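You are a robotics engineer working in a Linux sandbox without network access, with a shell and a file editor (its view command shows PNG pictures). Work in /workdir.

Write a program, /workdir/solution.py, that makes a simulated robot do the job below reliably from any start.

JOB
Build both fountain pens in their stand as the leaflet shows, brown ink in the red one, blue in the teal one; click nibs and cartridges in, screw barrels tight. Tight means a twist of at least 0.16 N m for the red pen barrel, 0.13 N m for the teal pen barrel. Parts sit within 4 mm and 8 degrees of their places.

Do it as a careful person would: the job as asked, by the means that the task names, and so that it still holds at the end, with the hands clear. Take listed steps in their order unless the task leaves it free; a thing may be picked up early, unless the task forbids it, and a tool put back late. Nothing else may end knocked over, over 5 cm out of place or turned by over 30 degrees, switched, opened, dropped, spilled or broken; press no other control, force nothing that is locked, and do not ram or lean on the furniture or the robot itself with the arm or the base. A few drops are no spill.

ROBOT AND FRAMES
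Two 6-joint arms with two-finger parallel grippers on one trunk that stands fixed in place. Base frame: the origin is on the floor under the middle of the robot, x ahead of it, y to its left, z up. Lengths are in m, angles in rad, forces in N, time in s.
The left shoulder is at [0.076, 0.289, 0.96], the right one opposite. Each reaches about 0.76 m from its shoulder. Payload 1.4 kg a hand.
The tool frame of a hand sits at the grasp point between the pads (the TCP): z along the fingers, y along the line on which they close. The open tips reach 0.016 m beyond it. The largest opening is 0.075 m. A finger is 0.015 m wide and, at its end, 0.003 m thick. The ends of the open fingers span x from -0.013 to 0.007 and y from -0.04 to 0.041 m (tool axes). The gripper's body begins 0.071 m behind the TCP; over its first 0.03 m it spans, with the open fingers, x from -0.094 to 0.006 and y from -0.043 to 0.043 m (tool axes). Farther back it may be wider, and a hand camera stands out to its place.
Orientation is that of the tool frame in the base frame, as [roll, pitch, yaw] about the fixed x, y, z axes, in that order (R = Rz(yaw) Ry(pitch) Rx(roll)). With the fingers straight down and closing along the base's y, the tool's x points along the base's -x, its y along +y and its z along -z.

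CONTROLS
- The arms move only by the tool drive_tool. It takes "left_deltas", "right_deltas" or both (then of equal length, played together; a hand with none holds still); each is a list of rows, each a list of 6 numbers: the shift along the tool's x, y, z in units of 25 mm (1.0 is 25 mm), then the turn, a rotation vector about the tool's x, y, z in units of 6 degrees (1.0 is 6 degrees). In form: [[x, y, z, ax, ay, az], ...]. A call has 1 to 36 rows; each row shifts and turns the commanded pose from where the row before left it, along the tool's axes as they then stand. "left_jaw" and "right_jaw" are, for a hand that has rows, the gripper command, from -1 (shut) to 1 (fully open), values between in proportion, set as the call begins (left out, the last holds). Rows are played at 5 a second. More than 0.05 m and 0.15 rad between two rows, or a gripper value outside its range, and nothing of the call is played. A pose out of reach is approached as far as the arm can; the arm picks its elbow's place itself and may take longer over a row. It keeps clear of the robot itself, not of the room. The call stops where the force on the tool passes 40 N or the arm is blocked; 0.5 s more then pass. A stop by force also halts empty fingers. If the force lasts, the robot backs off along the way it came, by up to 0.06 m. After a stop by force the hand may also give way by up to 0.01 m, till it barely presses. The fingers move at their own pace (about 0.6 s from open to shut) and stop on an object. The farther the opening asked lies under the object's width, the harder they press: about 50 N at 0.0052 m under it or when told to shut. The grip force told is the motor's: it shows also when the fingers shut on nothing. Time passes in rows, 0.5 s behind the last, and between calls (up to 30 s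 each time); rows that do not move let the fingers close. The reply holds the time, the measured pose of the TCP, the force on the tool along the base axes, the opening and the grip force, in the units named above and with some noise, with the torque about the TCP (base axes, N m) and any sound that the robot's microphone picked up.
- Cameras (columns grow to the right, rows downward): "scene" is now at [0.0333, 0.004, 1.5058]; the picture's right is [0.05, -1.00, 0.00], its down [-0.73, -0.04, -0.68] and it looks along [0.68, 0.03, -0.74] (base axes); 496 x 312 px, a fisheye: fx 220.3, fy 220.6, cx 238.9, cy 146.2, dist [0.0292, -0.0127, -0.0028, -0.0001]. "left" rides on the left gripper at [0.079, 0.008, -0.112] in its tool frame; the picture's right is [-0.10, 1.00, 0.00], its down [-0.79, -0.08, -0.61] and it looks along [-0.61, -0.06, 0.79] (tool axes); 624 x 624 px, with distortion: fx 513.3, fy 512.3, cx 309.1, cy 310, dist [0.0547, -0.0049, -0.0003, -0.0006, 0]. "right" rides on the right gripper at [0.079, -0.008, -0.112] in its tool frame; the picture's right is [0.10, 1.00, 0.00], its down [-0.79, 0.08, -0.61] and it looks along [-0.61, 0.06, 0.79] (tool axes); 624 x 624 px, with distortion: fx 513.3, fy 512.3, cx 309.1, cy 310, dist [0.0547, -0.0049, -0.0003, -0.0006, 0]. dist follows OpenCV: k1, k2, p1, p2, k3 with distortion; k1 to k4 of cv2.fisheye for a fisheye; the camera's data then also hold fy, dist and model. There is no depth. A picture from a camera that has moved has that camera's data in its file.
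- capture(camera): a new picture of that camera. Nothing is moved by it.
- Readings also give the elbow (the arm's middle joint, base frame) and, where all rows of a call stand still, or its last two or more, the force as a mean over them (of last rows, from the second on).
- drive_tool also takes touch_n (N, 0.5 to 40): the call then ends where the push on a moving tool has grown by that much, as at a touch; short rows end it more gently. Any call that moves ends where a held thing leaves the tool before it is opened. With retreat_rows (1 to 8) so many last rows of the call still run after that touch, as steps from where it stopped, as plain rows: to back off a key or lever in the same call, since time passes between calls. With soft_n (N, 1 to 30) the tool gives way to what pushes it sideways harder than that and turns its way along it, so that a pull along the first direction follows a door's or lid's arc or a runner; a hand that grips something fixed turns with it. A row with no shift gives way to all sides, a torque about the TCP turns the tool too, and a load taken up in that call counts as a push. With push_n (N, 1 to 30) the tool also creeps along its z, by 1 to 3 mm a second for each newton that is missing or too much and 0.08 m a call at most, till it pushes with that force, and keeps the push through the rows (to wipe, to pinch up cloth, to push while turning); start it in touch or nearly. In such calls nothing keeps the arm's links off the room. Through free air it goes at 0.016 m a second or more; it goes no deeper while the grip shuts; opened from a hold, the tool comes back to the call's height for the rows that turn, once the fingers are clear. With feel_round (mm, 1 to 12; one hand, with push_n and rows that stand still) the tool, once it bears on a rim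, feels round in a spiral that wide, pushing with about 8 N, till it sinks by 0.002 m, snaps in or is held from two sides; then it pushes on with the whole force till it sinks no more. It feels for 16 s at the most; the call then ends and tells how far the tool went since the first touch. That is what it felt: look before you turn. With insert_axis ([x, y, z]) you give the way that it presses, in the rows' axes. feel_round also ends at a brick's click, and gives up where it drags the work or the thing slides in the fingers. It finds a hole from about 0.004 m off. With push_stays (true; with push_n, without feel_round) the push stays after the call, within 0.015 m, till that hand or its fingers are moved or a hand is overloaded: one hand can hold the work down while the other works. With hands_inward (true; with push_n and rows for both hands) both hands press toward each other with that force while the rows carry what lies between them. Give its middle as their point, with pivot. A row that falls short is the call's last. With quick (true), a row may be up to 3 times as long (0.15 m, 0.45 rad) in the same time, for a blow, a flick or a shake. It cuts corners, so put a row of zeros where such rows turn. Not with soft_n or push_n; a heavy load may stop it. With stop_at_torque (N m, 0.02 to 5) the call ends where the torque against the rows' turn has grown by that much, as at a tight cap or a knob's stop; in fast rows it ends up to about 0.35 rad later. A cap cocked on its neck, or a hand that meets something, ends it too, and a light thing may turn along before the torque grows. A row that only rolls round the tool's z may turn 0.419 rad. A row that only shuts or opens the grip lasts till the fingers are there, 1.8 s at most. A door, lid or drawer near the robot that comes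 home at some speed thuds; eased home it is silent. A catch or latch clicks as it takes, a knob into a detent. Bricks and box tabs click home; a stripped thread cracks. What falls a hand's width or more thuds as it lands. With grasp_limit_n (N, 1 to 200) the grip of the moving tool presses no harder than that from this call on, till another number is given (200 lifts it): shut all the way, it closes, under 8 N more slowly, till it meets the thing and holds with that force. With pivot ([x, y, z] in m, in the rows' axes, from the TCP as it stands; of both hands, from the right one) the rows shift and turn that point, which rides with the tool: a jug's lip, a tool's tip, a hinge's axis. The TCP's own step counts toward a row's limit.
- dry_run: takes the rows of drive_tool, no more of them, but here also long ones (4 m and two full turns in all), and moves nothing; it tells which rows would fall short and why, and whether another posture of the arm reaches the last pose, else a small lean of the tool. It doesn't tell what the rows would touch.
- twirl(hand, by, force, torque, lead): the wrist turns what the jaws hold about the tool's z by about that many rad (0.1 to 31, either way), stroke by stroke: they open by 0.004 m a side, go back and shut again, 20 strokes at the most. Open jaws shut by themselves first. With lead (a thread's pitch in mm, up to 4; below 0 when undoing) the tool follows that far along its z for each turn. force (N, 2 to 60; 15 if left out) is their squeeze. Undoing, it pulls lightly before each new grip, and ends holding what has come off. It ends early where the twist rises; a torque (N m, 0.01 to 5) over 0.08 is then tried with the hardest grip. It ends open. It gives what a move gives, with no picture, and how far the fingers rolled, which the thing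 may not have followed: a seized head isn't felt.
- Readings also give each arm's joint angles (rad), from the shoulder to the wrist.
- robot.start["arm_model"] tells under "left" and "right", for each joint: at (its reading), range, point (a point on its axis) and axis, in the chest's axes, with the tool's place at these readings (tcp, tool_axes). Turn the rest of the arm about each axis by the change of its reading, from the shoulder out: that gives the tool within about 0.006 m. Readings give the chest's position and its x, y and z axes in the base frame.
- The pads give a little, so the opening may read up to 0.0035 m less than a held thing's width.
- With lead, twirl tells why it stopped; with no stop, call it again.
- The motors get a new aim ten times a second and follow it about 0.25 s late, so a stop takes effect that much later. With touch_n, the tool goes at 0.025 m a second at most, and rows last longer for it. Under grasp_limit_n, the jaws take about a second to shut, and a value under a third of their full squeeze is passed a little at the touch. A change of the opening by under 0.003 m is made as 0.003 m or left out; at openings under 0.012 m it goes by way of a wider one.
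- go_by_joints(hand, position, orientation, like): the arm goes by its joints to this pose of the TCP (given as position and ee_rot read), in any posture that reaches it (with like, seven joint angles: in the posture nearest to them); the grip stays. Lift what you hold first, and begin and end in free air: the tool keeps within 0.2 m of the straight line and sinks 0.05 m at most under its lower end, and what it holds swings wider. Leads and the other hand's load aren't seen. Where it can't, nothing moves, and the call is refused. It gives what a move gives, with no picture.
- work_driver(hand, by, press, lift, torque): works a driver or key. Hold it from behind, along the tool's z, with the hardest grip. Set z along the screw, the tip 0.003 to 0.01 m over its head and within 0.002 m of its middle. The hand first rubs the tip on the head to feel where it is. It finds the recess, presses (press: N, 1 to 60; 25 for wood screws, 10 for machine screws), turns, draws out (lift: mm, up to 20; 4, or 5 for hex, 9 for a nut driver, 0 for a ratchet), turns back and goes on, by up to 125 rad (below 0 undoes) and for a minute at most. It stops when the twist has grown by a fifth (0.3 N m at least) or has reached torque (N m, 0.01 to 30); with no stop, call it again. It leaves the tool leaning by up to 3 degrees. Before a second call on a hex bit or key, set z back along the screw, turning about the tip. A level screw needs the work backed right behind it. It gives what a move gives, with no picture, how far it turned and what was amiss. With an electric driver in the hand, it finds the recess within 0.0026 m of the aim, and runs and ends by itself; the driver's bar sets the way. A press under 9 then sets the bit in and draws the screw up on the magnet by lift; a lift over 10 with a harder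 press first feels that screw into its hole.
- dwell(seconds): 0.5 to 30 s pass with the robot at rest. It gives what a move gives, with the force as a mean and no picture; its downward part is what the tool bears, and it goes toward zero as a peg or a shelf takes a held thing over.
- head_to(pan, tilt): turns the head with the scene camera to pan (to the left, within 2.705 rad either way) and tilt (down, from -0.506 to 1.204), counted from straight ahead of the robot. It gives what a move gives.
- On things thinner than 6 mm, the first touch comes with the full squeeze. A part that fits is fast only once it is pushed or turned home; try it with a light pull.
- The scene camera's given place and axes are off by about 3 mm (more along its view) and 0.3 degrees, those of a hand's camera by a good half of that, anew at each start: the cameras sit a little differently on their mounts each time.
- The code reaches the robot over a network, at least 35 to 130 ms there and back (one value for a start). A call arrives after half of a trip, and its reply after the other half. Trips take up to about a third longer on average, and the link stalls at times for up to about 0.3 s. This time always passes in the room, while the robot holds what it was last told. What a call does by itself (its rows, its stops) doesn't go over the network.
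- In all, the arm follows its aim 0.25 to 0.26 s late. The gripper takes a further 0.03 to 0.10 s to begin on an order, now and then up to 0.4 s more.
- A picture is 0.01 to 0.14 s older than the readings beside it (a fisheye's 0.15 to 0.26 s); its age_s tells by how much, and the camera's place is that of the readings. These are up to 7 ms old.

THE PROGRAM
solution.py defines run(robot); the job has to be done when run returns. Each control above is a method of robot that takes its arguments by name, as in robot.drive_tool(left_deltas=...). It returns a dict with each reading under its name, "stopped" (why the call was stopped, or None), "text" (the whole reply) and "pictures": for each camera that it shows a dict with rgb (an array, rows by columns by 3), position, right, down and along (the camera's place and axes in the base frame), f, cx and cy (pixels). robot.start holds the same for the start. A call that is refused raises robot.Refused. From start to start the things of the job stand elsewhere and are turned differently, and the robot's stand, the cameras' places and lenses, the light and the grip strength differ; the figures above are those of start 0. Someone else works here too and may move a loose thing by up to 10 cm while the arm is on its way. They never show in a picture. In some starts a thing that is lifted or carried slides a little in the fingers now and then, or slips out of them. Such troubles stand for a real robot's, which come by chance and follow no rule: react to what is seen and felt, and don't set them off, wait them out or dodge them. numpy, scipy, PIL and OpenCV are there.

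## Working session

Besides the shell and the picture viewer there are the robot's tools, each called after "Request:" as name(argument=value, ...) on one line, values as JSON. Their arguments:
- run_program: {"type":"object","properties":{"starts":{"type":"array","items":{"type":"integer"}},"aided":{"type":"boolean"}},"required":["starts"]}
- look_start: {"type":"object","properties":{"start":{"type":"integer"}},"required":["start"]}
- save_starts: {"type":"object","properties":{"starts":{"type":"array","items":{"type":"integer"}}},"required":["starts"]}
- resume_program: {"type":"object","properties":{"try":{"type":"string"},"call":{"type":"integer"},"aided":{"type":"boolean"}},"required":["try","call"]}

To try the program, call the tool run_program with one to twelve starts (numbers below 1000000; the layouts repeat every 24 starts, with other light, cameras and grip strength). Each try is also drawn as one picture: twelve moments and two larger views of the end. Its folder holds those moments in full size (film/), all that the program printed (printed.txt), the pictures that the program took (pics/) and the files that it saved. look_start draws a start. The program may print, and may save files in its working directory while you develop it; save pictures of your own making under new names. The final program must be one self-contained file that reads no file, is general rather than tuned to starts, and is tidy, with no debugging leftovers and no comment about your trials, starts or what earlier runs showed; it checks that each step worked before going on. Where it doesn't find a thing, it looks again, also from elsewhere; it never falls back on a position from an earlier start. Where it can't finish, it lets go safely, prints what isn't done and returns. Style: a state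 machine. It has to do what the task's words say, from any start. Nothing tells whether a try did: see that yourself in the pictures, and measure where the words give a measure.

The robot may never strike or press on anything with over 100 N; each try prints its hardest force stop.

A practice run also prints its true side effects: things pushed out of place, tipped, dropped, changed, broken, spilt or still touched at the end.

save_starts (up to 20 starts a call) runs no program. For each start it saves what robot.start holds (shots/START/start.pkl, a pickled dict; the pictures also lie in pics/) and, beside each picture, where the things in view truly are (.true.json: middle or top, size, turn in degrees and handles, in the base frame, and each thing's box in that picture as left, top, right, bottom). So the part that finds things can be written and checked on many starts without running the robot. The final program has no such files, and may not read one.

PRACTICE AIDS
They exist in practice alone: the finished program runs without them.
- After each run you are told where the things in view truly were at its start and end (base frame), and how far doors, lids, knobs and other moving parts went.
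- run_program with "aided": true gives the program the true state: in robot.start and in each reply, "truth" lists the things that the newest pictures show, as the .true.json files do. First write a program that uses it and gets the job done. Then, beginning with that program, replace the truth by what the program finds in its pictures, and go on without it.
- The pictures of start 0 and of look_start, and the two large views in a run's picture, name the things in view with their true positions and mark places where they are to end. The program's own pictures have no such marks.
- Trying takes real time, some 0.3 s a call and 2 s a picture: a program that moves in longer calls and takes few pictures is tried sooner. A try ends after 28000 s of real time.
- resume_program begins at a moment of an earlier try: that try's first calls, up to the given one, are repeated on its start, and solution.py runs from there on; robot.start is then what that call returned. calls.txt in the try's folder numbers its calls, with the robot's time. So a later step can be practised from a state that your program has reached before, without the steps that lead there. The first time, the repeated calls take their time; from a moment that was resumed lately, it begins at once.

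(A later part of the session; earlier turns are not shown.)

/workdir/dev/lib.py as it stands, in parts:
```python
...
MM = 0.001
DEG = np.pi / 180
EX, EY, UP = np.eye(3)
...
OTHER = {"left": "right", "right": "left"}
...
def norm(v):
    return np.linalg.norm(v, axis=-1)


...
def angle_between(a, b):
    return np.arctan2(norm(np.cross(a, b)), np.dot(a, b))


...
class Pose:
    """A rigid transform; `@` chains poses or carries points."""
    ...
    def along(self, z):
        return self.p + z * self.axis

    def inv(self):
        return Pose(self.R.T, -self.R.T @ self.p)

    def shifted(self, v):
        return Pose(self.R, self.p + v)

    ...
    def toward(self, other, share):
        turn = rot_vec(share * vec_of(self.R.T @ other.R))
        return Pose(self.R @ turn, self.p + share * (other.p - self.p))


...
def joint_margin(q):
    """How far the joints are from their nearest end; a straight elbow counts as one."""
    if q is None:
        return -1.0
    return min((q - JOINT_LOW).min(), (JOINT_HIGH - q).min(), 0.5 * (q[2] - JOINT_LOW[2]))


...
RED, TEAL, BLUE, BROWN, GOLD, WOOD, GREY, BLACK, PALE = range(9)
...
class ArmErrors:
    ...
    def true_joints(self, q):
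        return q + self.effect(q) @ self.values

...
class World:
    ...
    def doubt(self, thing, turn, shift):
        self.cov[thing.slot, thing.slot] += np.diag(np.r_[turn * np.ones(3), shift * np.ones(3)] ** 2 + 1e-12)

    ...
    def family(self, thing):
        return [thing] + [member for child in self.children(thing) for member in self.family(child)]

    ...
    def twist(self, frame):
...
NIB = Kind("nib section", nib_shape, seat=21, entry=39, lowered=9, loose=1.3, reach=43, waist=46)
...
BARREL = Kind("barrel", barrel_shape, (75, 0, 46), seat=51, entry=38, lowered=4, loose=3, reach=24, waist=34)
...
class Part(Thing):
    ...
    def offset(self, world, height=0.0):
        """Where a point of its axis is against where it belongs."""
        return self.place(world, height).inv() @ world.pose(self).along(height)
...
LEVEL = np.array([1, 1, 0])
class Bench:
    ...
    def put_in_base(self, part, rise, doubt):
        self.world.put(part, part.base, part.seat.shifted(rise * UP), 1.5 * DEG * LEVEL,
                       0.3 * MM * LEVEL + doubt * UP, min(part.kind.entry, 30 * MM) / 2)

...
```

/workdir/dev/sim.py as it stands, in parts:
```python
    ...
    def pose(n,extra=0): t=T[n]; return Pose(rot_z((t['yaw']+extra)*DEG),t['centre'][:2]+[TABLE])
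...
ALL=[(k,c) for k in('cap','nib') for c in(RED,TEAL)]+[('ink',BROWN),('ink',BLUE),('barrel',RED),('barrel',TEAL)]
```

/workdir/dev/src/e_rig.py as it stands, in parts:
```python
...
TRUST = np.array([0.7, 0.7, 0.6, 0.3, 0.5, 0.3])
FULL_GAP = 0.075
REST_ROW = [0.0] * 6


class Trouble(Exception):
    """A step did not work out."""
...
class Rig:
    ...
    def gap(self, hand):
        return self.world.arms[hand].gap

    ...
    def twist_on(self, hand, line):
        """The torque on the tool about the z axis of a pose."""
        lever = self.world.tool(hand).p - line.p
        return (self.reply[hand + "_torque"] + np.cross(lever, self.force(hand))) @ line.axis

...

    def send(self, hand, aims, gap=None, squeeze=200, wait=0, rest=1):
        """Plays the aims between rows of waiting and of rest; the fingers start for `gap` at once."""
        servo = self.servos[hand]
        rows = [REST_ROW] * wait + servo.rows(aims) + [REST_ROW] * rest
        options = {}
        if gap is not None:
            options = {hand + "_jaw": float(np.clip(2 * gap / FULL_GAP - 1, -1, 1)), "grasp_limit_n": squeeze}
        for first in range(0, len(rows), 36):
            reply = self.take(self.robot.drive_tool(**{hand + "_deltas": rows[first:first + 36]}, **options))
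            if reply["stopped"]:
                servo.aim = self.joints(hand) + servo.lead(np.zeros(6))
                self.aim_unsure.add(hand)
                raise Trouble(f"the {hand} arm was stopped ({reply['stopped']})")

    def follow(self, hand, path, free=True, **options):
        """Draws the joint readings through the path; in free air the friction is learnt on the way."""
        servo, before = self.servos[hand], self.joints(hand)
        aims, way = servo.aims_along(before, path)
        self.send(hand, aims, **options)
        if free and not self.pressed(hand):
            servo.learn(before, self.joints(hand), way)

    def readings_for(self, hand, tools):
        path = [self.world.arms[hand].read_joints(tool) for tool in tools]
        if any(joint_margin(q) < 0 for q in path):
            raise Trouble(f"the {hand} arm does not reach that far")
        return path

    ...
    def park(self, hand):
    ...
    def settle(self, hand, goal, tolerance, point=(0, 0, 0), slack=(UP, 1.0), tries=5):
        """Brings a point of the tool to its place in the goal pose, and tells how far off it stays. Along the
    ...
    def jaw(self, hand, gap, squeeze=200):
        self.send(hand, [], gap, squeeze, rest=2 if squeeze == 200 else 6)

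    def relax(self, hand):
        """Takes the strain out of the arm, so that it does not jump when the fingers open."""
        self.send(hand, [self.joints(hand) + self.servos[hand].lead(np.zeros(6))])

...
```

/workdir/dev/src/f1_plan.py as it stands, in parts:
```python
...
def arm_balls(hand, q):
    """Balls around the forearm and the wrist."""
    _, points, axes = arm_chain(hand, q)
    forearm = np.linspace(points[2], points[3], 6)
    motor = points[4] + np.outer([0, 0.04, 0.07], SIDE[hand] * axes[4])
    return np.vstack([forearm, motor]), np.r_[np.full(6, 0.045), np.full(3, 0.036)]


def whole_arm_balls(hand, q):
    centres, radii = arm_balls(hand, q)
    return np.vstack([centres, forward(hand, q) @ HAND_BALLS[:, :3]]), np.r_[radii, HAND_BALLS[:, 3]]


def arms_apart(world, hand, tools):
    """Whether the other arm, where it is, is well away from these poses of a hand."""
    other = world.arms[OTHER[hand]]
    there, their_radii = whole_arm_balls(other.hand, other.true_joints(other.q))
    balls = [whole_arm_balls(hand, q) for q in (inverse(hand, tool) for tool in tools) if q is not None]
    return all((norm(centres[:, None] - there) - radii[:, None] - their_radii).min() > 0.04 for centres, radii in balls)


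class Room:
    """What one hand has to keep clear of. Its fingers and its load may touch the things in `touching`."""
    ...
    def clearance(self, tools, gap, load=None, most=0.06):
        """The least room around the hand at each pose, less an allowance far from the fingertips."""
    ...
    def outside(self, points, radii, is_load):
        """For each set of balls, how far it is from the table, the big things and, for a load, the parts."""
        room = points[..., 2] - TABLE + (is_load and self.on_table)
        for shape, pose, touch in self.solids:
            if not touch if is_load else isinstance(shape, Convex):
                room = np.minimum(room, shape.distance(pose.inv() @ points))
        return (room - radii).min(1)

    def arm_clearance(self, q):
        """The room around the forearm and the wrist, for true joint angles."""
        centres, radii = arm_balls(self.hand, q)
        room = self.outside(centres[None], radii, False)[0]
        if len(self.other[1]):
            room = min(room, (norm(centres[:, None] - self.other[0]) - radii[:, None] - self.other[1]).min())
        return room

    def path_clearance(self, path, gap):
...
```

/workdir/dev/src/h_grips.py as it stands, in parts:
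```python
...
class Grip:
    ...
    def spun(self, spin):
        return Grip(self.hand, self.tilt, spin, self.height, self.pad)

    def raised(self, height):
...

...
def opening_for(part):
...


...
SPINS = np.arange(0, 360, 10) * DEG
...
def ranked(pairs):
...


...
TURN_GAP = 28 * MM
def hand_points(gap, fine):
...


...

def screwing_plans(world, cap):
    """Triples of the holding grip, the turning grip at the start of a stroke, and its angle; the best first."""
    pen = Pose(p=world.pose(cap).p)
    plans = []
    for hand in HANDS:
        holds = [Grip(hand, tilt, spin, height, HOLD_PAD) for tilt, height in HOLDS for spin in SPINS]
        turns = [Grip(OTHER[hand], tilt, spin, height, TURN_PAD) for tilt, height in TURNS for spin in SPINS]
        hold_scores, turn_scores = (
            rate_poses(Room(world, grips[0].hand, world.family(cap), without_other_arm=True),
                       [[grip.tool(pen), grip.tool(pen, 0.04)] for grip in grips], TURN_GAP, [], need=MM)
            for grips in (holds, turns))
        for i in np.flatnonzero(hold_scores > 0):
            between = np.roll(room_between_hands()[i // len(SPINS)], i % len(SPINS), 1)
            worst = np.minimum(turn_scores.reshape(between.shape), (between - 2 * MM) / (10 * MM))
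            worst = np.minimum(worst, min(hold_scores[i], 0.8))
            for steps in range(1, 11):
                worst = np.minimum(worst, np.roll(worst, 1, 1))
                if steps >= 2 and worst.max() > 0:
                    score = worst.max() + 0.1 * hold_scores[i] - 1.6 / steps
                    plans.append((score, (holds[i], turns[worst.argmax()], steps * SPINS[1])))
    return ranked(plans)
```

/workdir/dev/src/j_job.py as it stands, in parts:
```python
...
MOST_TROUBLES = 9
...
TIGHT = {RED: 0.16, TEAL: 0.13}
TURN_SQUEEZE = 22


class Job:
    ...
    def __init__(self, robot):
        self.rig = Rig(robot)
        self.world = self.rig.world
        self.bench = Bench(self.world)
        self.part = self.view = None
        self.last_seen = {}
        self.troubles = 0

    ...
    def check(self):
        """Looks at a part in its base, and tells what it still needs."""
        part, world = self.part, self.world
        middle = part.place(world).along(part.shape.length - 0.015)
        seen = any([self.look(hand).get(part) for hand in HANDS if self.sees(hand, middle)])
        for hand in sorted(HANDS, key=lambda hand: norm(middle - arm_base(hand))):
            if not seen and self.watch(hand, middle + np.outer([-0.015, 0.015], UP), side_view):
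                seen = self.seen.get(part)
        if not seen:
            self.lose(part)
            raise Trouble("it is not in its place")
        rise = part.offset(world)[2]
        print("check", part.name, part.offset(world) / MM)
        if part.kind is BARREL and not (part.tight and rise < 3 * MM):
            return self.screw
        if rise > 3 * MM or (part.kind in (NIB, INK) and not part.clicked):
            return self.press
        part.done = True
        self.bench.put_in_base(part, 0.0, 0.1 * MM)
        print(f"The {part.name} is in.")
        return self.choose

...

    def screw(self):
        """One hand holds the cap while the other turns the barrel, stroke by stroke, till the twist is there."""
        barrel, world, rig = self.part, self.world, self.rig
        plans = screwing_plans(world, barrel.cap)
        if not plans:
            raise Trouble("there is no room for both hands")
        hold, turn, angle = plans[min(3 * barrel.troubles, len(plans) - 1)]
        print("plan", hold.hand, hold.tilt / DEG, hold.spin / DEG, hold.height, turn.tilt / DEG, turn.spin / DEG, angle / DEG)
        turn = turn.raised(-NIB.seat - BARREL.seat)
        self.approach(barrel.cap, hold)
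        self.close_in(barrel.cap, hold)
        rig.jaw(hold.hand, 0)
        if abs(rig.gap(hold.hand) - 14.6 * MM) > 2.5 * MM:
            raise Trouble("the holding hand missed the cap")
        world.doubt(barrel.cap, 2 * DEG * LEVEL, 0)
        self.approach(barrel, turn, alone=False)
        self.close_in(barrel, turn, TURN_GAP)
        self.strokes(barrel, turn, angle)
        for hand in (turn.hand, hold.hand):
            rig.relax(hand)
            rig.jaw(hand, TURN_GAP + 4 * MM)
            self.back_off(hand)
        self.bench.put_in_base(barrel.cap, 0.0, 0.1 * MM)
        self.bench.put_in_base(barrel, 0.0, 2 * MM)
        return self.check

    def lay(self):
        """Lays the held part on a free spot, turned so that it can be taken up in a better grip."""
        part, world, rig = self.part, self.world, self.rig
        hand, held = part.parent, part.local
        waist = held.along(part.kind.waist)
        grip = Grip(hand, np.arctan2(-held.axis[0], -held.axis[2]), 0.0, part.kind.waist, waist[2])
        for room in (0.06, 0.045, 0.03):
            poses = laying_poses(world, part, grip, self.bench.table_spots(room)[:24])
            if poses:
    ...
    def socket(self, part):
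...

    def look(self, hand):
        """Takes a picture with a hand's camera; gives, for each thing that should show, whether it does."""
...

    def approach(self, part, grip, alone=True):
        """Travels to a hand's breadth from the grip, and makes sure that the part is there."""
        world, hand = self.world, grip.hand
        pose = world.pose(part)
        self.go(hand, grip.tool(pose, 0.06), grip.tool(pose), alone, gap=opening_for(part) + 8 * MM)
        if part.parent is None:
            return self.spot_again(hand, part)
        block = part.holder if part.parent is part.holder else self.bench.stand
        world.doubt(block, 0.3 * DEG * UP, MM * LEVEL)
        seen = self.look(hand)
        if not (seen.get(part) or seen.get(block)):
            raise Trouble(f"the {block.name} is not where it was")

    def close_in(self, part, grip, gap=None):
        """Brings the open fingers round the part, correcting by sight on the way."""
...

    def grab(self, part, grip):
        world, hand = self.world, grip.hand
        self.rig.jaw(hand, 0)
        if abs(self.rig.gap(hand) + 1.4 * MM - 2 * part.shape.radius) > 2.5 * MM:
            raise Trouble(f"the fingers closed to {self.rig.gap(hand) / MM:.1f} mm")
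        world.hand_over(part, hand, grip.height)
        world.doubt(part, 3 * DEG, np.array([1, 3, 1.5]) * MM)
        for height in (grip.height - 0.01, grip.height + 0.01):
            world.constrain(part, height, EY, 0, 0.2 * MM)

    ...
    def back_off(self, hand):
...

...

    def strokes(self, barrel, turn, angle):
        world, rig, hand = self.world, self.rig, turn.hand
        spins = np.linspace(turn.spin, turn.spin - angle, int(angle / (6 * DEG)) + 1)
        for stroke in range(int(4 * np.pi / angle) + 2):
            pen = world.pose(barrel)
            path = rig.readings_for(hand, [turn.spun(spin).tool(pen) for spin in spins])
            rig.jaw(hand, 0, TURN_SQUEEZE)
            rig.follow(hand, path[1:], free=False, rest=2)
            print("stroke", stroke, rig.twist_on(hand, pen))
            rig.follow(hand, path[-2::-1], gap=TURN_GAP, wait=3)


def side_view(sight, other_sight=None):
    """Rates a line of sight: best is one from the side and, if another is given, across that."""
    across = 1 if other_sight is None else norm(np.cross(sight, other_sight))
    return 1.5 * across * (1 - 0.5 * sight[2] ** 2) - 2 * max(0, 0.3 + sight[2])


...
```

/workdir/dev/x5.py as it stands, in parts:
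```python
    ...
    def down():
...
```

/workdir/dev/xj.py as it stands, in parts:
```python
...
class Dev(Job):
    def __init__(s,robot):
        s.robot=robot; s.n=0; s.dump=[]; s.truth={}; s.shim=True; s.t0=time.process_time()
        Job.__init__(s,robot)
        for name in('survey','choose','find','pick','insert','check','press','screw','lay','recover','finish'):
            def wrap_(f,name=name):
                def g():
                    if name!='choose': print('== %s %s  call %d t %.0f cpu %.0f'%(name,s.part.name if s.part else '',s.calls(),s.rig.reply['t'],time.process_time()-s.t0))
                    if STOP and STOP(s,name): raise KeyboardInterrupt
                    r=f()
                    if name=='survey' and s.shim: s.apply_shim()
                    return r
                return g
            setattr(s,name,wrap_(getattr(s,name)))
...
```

```bash
cd /workdir/dev; python3 - <<'E'
import re
p='src/j_job.py'; s=open(p).read()
a=s.index('    def screw(self):'); b=s.index('    def lay(self):')
new='''    def hold(self):
        """One hand takes the cap, so that the pen does not turn along with its barrel."""
        barrel, world, rig = self.part, self.world, self.rig
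        plans = screwing_plans(world, barrel.cap)
        if not plans:
            raise Trouble("there is no room for both hands")
        self.screwing = plan = plans[min(3 * int(barrel.troubles), len(plans) - 1)]
        print("plan", plan.hold.hand, plan.hold.tilt / DEG, plan.hold.spin / DEG, plan.hold.height, plan.turn.tilt / DEG, plan.turn.spin / DEG, plan.turn.height, plan.angle / DEG)
        rig.park(plan.turn.hand)
        self.approach(barrel.cap, plan.hold, TURN_GAP)
        self.close_in(barrel.cap, plan.hold, TURN_GAP)
        self.shut_on(barrel.cap, plan.hold.hand)
        world.doubt(barrel.cap, 1.5 * DEG * LEVEL, 0)
        return self.reach

    def reach(self):
        """The other hand goes round the barrel. An empty stroke tells what the joints' friction reads as."""
        barrel, plan, hand = self.part, self.screwing, self.screwing.turn.hand
        self.approach(barrel, plan.turn, TURN_GAP, alone=False)
        self.close_in(barrel, plan.turn, TURN_GAP)
        self.rig.follow(hand, self.rig.readings_for(hand, plan.stroke(self.world.pose(barrel))), rest=3)
        plan.idle_twist = self.twist()
        self.look(hand)
        return self.turn

    def turn(self):
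        """One stroke. The fingers slip on the barrel before they overdo it; they squeeze harder once it is down."""
        barrel, world, rig, plan = self.part, self.world, self.rig, self.screwing
        hand, pen = plan.turn.hand, world.pose(barrel)
        rig.follow(hand, rig.readings_for(hand, plan.stroke(pen)[::-1]), gap=TURN_GAP, wait=3)
        world.doubt(barrel.cap, 0.4 * DEG * LEVEL, 0)
        world.doubt(barrel, 0, 0.5 * MM * UP)
        if self.look(hand).get(barrel) is False:
            raise Trouble("it is not to be seen between the fingers")
        pen = world.pose(barrel)
        start = plan.stroke(pen)[0]
        rig.settle(hand, start, 1.5 * MM, slack=(UP, 2), tries=2)
        rig.sounds = ""
        self.shut_on(barrel, hand, plan.squeeze)
        upright = Pose(p=np.r_[self.socket(barrel)[:2], pen.p[2] - 3 * MM])
        rig.follow(hand, rig.readings_for(hand, plan.stroke(pen, upright)), free=False, rest=3)
        plan.felt(self.twist() - plan.idle_twist)
        print("stroke", len(plan.twists), plan.squeeze, "%.3f" % plan.twists[-1], rig.sounds, barrel.offset(world)[2] / MM, angle_between(pen.axis, UP) / DEG)
        if "crack" in rig.sounds:
            barrel.troubles = MOST_TROUBLES
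            raise Trouble("its thread cracked")
        barrel.tight = plan.is_tight(TIGHT[barrel.colour])
        if not barrel.tight and len(plan.twists) * plan.angle > MOST_TURNS * 2 * np.pi:
            raise Trouble("it does not get tight")
        return self.let_go if barrel.tight else self.turn

    def let_go(self):
        barrel, plan = self.part, self.screwing
        print(f"The {barrel.name} took a twist of {plan.twists[-1]:.2f} N m.")
        for hand in (plan.turn.hand, plan.hold.hand):
            self.rig.relax(hand)
        for hand in (plan.turn.hand, plan.hold.hand):
            self.rig.jaw(hand, TURN_GAP)
            self.back_off(hand)
        self.world.doubt(barrel.cap, 1.5 * DEG * LEVEL, 0)
        self.bench.put_in_base(barrel, 0.0, 2 * MM)
        return self.check

'''
s=s[:a]+new+s[b:]
a=s.index('    def strokes(self'); b=s.index('def side_view')
s=s[:a]+'''    def twist(self):
        """The twist between the two hands about the pen's axis, as read."""
        pen, plan = self.world.pose(self.part), self.screwing
        return (self.rig.twist_on(plan.turn.hand, pen) - self.rig.twist_on(plan.hold.hand, pen)) / 2


'''+s[b:]
s=s.replace('''        if part.kind is BARREL and not (part.tight and rise < 3 * MM):
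            return self.screw
''','''        if part.kind is BARREL and not part.tight:
            return self.hold
        if part.kind is BARREL and rise > 3 * MM:
            part.tight = False
            raise Trouble("it is tight, but not down")
''')
s=s.replace('TURN_SQUEEZE = 22\n','MOST_TURNS = 6\n')
s=s.replace('self.part = self.view = None','self.part = self.view = self.screwing = None')
s=s.replace('''    def approach(self, part, grip, alone=True):''','''    def approach(self, part, grip, gap=None, alone=True):''')
s=s.replace('alone, gap=opening_for(part) + 8 * MM)','alone, gap=gap or opening_for(part) + 8 * MM)')
s=s.replace('''    def grab(self, part, grip):
        world, hand = self.world, grip.hand
        self.rig.jaw(hand, 0)
        if abs(self.rig.gap(hand) + 1.4 * MM - 2 * part.shape.radius) > 2.5 * MM:
            raise Trouble(f"the fingers closed to {self.rig.gap(hand) / MM:.1f} mm")
''','''    def shut_on(self, part, hand, squeeze=FULL_SQUEEZE):
        self.rig.jaw(hand, 0, squeeze)
        if abs(self.rig.gap(hand) + 1.4 * MM - 2 * part.shape.radius) > 2.5 * MM:
            raise Trouble(f"the {hand} fingers closed to {self.rig.gap(hand) / MM:.1f} mm")

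    def grab(self, part, grip):
        world, hand = self.world, grip.hand
        self.shut_on(part, hand)
''')
open(p,'w').write(s)

p='src/e_rig.py'; s=open(p).read()
s=s.replace('FULL_GAP = 0.075\n','FULL_GAP = 0.075\nFULL_SQUEEZE = 200\n').replace('squeeze=200','squeeze=FULL_SQUEEZE').replace('squeeze == 200','squeeze == FULL_SQUEEZE')
open(p,'w').write(s)

p='src/f1_plan.py'; s=open(p).read()
s=s.replace('''def arms_apart(world, hand, tools):
    """Whether the other arm, where it is, is well away from these poses of a hand."""
    other = world.arms[OTHER[hand]]
    there, their_radii = whole_arm_balls(other.hand, other.true_joints(other.q))
    balls = [whole_arm_balls(hand, q) for q in (inverse(hand, tool) for tool in tools) if q is not None]
    return all((norm(centres[:, None] - there) - radii[:, None] - their_radii).min() > 0.04 for centres, radii in balls)
''','''def room_between(balls, others):
    return (norm(balls[0][:, None] - others[0]) - balls[1][:, None] - others[1]).min(initial=1.0)


def arms_apart(world, hand, tools):
    """Whether the other arm, where it is, is well away from these poses of a hand."""
    other = world.arms[OTHER[hand]]
    there = whole_arm_balls(other.hand, other.true_joints(other.q))
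    return all(room_between(whole_arm_balls(hand, q), there) > 0.04
               for q in (inverse(hand, tool) for tool in tools) if q is not None)
''')
s=s.replace('''        room = self.outside(centres[None], radii, False)[0]
        if len(self.other[1]):
            room = min(room, (norm(centres[:, None] - self.other[0]) - radii[:, None] - self.other[1]).min())
        return room
''','''        return min(self.outside(centres[None], radii, False)[0], room_between((centres, radii), self.other))
''')
open(p,'w').write(s)

p='src/h_grips.py'; s=open(p).read()
a=s.index('def screwing_plans')
s=s[:a]+'''class Screwing:
    """A grip that holds the cap, one that turns the barrel, the angle of a stroke, and what the strokes have felt."""

    def __init__(self, hold, turn, angle):
        self.hold, self.turn, self.angle = hold, turn.raised(-NIB.seat - BARREL.seat), angle
        self.squeeze, self.idle_twist, self.twists = 30, 0.0, []

    def stroke(self, barrel, end=None):
        """The tool poses of a stroke, in which the barrel may be eased from its pose to another."""
        start, end = (Pose(p=pose.along(self.turn.height) - self.turn.height * UP) for pose in (barrel, end or barrel))
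        return [self.turn.spun(self.turn.spin - share * self.angle).tool(start.toward(end, min(1, 2 * share)))
                for share in np.linspace(0, 1, int(self.angle / (6 * DEG)) + 1)]

    def forearms_clear(self, pen):
        holder = self.hold.hand, inverse(self.hold.hand, self.hold.tool(pen))
        turners = [(self.turn.hand, inverse(self.turn.hand, tool))
                   for tool in self.stroke(pen.shifted((NIB.seat + BARREL.seat) * UP))[::2]]
        return all(room_between(arm_balls(*one), whole_arm_balls(*other)) > 0.025
                   for turner in turners for one, other in ((holder, turner), (turner, holder)))

    def felt(self, twist):
        self.twists.append(twist)
        if twist > 0.11:
            self.squeeze += 5

    def is_tight(self, needed):
        """Two strokes well over the twist that is needed, or, if the fingers give no more, four safely over it."""
        last = ([0] * 4 + self.twists)[:-5:-1]
        return min(last[:2]) > 1.4 * needed or (self.squeeze > 65 and min(last) > 1.1 * needed)


def screwing_plans(world, cap):
    """Ways to screw the barrel onto the pen with this cap, the best first."""
'''+s[s.index('    pen = Pose(p=world.pose(cap).p)'):]
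s=s.replace('''plans.append((score, (holds[i], turns[worst.argmax()], steps * SPINS[1])))
    return ranked(plans)''','''plans.append((score, Screwing(holds[i], turns[worst.argmax()], steps * SPINS[1])))
    return list(itertools.islice((plan for plan in ranked(plans) if plan.forearms_clear(pen)), 20))''')
open(p,'w').write(s)
s=open('xj.py').read()
s=s.replace("'press','screw','lay'","'press','hold','reach','let_go','lay'")
open('xj.py','w').write(s)
E
./mk.sh
cat > t.py <<'E'
from sim import *
import time
fine={g:hand_points(g,True) for g in(15*MM,TURN_GAP)}; trees={g:cKDTree(v) for g,v in fine.items()}; wire=hand_points(TURN_GAP,False)
def hd(A,B,g=15*MM): return trees[g].query((A.inv()@B)@fine[TURN_GAP])[0].min()/MM
for n in range(24):
    w,P,T=world(n,ALL)
    for c in(RED,TEAL):
        t=time.time(); pl=screwing_plans(w,P['cap',c]); p=w.pose(P['cap',c]).p; pen=Pose(p=p); bp=pen.shifted(.072*UP)
        def d(p):
            h,t,a=p.hold,p.turn,p.angle; tl=p.stroke(bp); H=h.tool(pen)
            hc=Room(w,h.hand,w.family(P['cap',c]),True).clearance([h.tool(pen,b) for b in(0,.025,.06)],TURN_GAP,[]).min(); tc=Room(w,t.hand,w.family(P['cap',c]),True).clearance(tl+[t.tool(bp,.06),tl[-1]@Pose(p=-.05*UP)],TURN_GAP,[]).min()
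            jm=min(joint_margin(inverse(t.hand,x)) for x in [t.tool(bp,.06),tl[-1]@Pose(p=-.05*UP)]),joint_margin(inverse(h.hand,h.tool(pen,.06)))
            back=lambda x,b:x@Pose(p=-b*UP)
            return '%s %3d %3d %2d | %3d %3d %3d by %3d  room %2d %2d jmback %2d %2d hands %2d in %2d out %2d %2d'%(h.hand[0],round(h.tilt/DEG),round(h.spin/DEG),round(h.height/MM),round(t.tilt/DEG),round(t.spin/DEG),round(t.height/MM),round(a/DEG),hc/MM,tc/MM,jm[0]/DEG,jm[1]/DEG,min(hd(H,x) for x in tl[::2]),min(hd(H,back(tl[0],b)) for b in(.015,.03,.06)),min(hd(H,back(tl[-1],b)) for b in(.015,.03,.05)),min(hd(back(H,b),back(tl[-1],.05),TURN_GAP) for b in(0,.025,.05)))
        print(n,c,p[:2],len(pl),*[d(p) for p in pl[:1]],'%.1f'%(time.time()-t))
E
export OMP_NUM_THREADS=1; python3 t.py
```

```text
0 0 [0.575 0.061] 10 l -36  90 58 |  80  50  62 by  50  room  2  2 jmback 35 14 hands 10 in 30 out 15 22 6.5
0 1 [ 0.573 -0.029] 12 r -36 270 58 |  80 350  48 by  30  room 10 14 jmback 29 14 hands 10 in 13 out 19 43 1.5
1 0 [0.545 0.009] 20 l -45  80 58 |  80  90  62 by  80  room  6  7 jmback 12  8 hands 24 in 46 out 32 46 2.1
1 1 [0.471 0.059] 20 l -36  70 58 |  80 100  62 by 100  room 12 10 jmback 10 17 hands 14 in 30 out 23 36 2.2
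2 0 [ 0.469 -0.082] 20 l -55  70 58 |  65 100  62 by  80  room 19  9 jmback  8 16 hands 31 in 50 out 38 65 2.3
2 1 [ 0.387 -0.044] 20 l -55  60 58 |  65 100  48 by 100  room 19 18 jmback 22 21 hands 18 in 38 out 32 58 2.7
3 0 [0.344 0.097] 20 l -36  90 58 |  80  90  48 by  80  room 12 11 jmback 21 21 hands 11 in 32 out 13 23 2.3
3 1 [0.416 0.043] 20 l -36  80 58 |  80  80  62 by  70  room 14 11 jmback 30 25 hands 16 in 37 out 23 36 2.1
4 0 [0.509 0.004] 20 l -55  80 58 |  50 100  62 by  60  room 20 14 jmback 13 22 hands 18 in 37 out 26 52 2.0
4 1 [0.419 0.008] 20 l -55  70 58 |  65 110  48 by 100  room 17 22 jmback 18 29 hands 18 in 38 out 32 58 2.8
5 0 [ 0.537 -0.071] 20 r -36 270 58 |  80 310  48 by  50  room 11  9 jmback 10 20 hands 11 in 22 out 30 61 2.0
5 1 [ 0.447 -0.065] 20 r -36 290 58 |  80   0  62 by 100  room 10 32 jmback 12 22 hands 14 in 23 out 30 55 2.3
6 0 [0.479 0.032] 20 r -55 280 58 |  50 320  62 by  60  room 20 13 jmback 22 20 hands 14 in 26 out 37 63 2.0
6 1 [0.389 0.02 ] 20 r -45 300 58 |  80  10  62 by 100  room 23 12 jmback 11 23 hands 20 in 32 out 41 67 2.7
7 0 [0.415 0.116] 20 l -36  90 58 |  80 100  48 by  90  room  6 10 jmback 17 26 hands 10 in 30 out 13 23 2.3
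7 1 [0.495 0.076] 20 l -36  70 58 |  80 100  62 by  80  room 11  3 jmback 10  8 hands 17 in 30 out 27 50 2.1
8 0 [0.478 0.009] 20 l -55  70 58 |  65 100  48 by  90  room 16 17 jmback 23 10 hands 18 in 40 out 32 58 2.4
8 1 [0.414 0.071] 20 l -36  60 58 |  80  90  62 by 100  room 11 10 jmback 11 16 hands 14 in 30 out 23 36 2.3
9 0 [0.406 0.04 ] 20 r -36 300 58 |  80  10  62 by 100  room 14 21 jmback 10 22 hands 14 in 23 out 30 55 2.4
9 1 [0.484 0.086] 20 l -55  80 58 |  50 100  62 by  60  room 13 15 jmback 16 22 hands 18 in 37 out 26 52 1.9
10 0 [0.527 0.055] 20 l -55  80 58 |  80  50  62 by  60  room 11 11 jmback 23 15 hands 22 in 49 out 28 45 1.9
10 1 [ 0.537 -0.035] 20 r -36 270 58 |  80   0  62 by  40  room  6  6 jmback 28 14 hands 10 in 15 out 27 50 1.5
no holder 11 L
11 0 [ 0.547 -0.012] 20 r -45 280 58 |  80   0  62 by  90  room  7  6 jmback 13  6 hands 15 in 26 out 46 74 2.2
11 1 [0.609 0.054] 10 l  70 270 58 |  65  80  62 by  60  room  3  4 jmback 21 -57 hands  9 in 30 out 14 25 1.1
12 0 [0.429 0.018] 20 l -55  80 58 |  65 110  62 by 100  room  8 16 jmback 15 29 hands 14 in 50 out 25 51 2.6
12 1 [0.369 0.086] 20 l -36  60 58 |  80  80  62 by  80  room 11 14 jmback 15 23 hands 17 in 31 out 25 44 2.3
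13 0 [ 0.441 -0.061] 20 r -36 290 58 |  80   0  62 by 100  room 11 21 jmback 11 24 hands 14 in 23 out 30 55 2.3
13 1 [ 0.525 -0.093] 20 r -36 270 58 |  80 290  48 by  30  room 12  8 jmback 12 23 hands 14 in 27 out 30 61 1.9
14 0 [0.405 0.107] 20 r -45 300 58 |  65 310  62 by  40  room 24  8 jmback 20 18 hands 16 in 36 out 28 54 2.0
14 1 [0.315 0.117] 20 l -36  70 58 |  80 110  62 by 100  room 12 25 jmback 13 37 hands 17 in 30 out 25 44 2.4
15 0 [0.57  0.011] 20 l -36  90 58 |  80  40  62 by  40  room 17 10 jmback 29 12 hands 10 in 27 out 15 22 1.4
15 1 [ 0.564 -0.079] 20 r -36 270 58 |  80   0  62 by  50  room  5  7 jmback 35 18 hands 10 in 15 out 30 54 1.6
16 0 [0.372 0.006] 20 r -36 300 58 |  80  10  62 by 100  room 10 11 jmback  9 29 hands 14 in 23 out 30 55 2.3
16 1 [0.438 0.068] 20 l -55  70 58 |  50 110  62 by  80  room 17 14 jmback 18 14 hands 14 in 26 out 26 52 2.1
17 0 [0.534 0.048] 18 l  70 310 58 |  65 100  62 by  40  room  3 30 jmback  9 36 hands  9 in 24 out 14 25 1.1
17 1 [0.552 0.136] 4 l -28  80 46 |  92  30  62 by  30  room  4 11 jmback 13  2 hands  8 in 22 out 13 20 1.3
18 0 [ 0.376 -0.055] 20 l -55  60 58 |  65 100  48 by 100  room 20 10 jmback 23 26 hands 18 in 38 out 32 58 2.8
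18 1 [ 0.45  -0.105] 20 l -55  70 58 |  65 100  62 by  90  room 18  8 jmback  5 21 hands 20 in 50 out 32 58 2.4
19 0 [0.44  0.011] 20 r -36 300 58 |  80  10  62 by  60  room 10 16 jmback 16 11 hands 14 in 23 out 34 60 2.1
19 1 [0.46  0.099] 20 l -55  80 58 |  50 100  62 by  60  room 12 20 jmback 21 25 hands 18 in 37 out 26 52 2.0
20 0 [ 0.446 -0.067] 20 r -36 300 58 |  80  10  62 by  50  room 10 13 jmback 13  7 hands 14 in 23 out 31 57 1.8
20 1 [0.446 0.023] 20 l -45  70 58 |  80  40  48 by  50  room 17 13 jmback 13 24 hands 18 in 31 out 21 32 2.0
21 0 [0.45 0.06] 20 l -36  60 46 |  80  30  48 by  40  room 12 15 jmback 15  8 hands 15 in 31 out 22 36 1.8
21 1 [ 0.438 -0.03 ] 20 r -36 300 58 |  80  10  62 by  60  room 17 11 jmback 14 12 hands 14 in 23 out 34 60 1.9
22 0 [0.461 0.03 ] 20 r -45 290 58 |  80  10  62 by  80  room 14 10 jmback 20 22 hands 15 in 26 out 48 77 2.2
22 1 [0.501 0.11 ] 5 l  64 270 58 |  65 100  62 by  40  room  2  3 jmback 20 23 hands  4 in 22 out 16 41 1.2
23 0 [ 0.409 -0.02 ] 20 l -55  70 58 |  50 110  62 by  80  room 19 14 jmback 17 33 hands 14 in 26 out 26 52 2.1
23 1 [ 0.319 -0.016] 20 l -55  70 58 |  65 110  48 by 100  room 17 22 jmback 21 31 hands 18 in 38 out 32 58 2.7
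```

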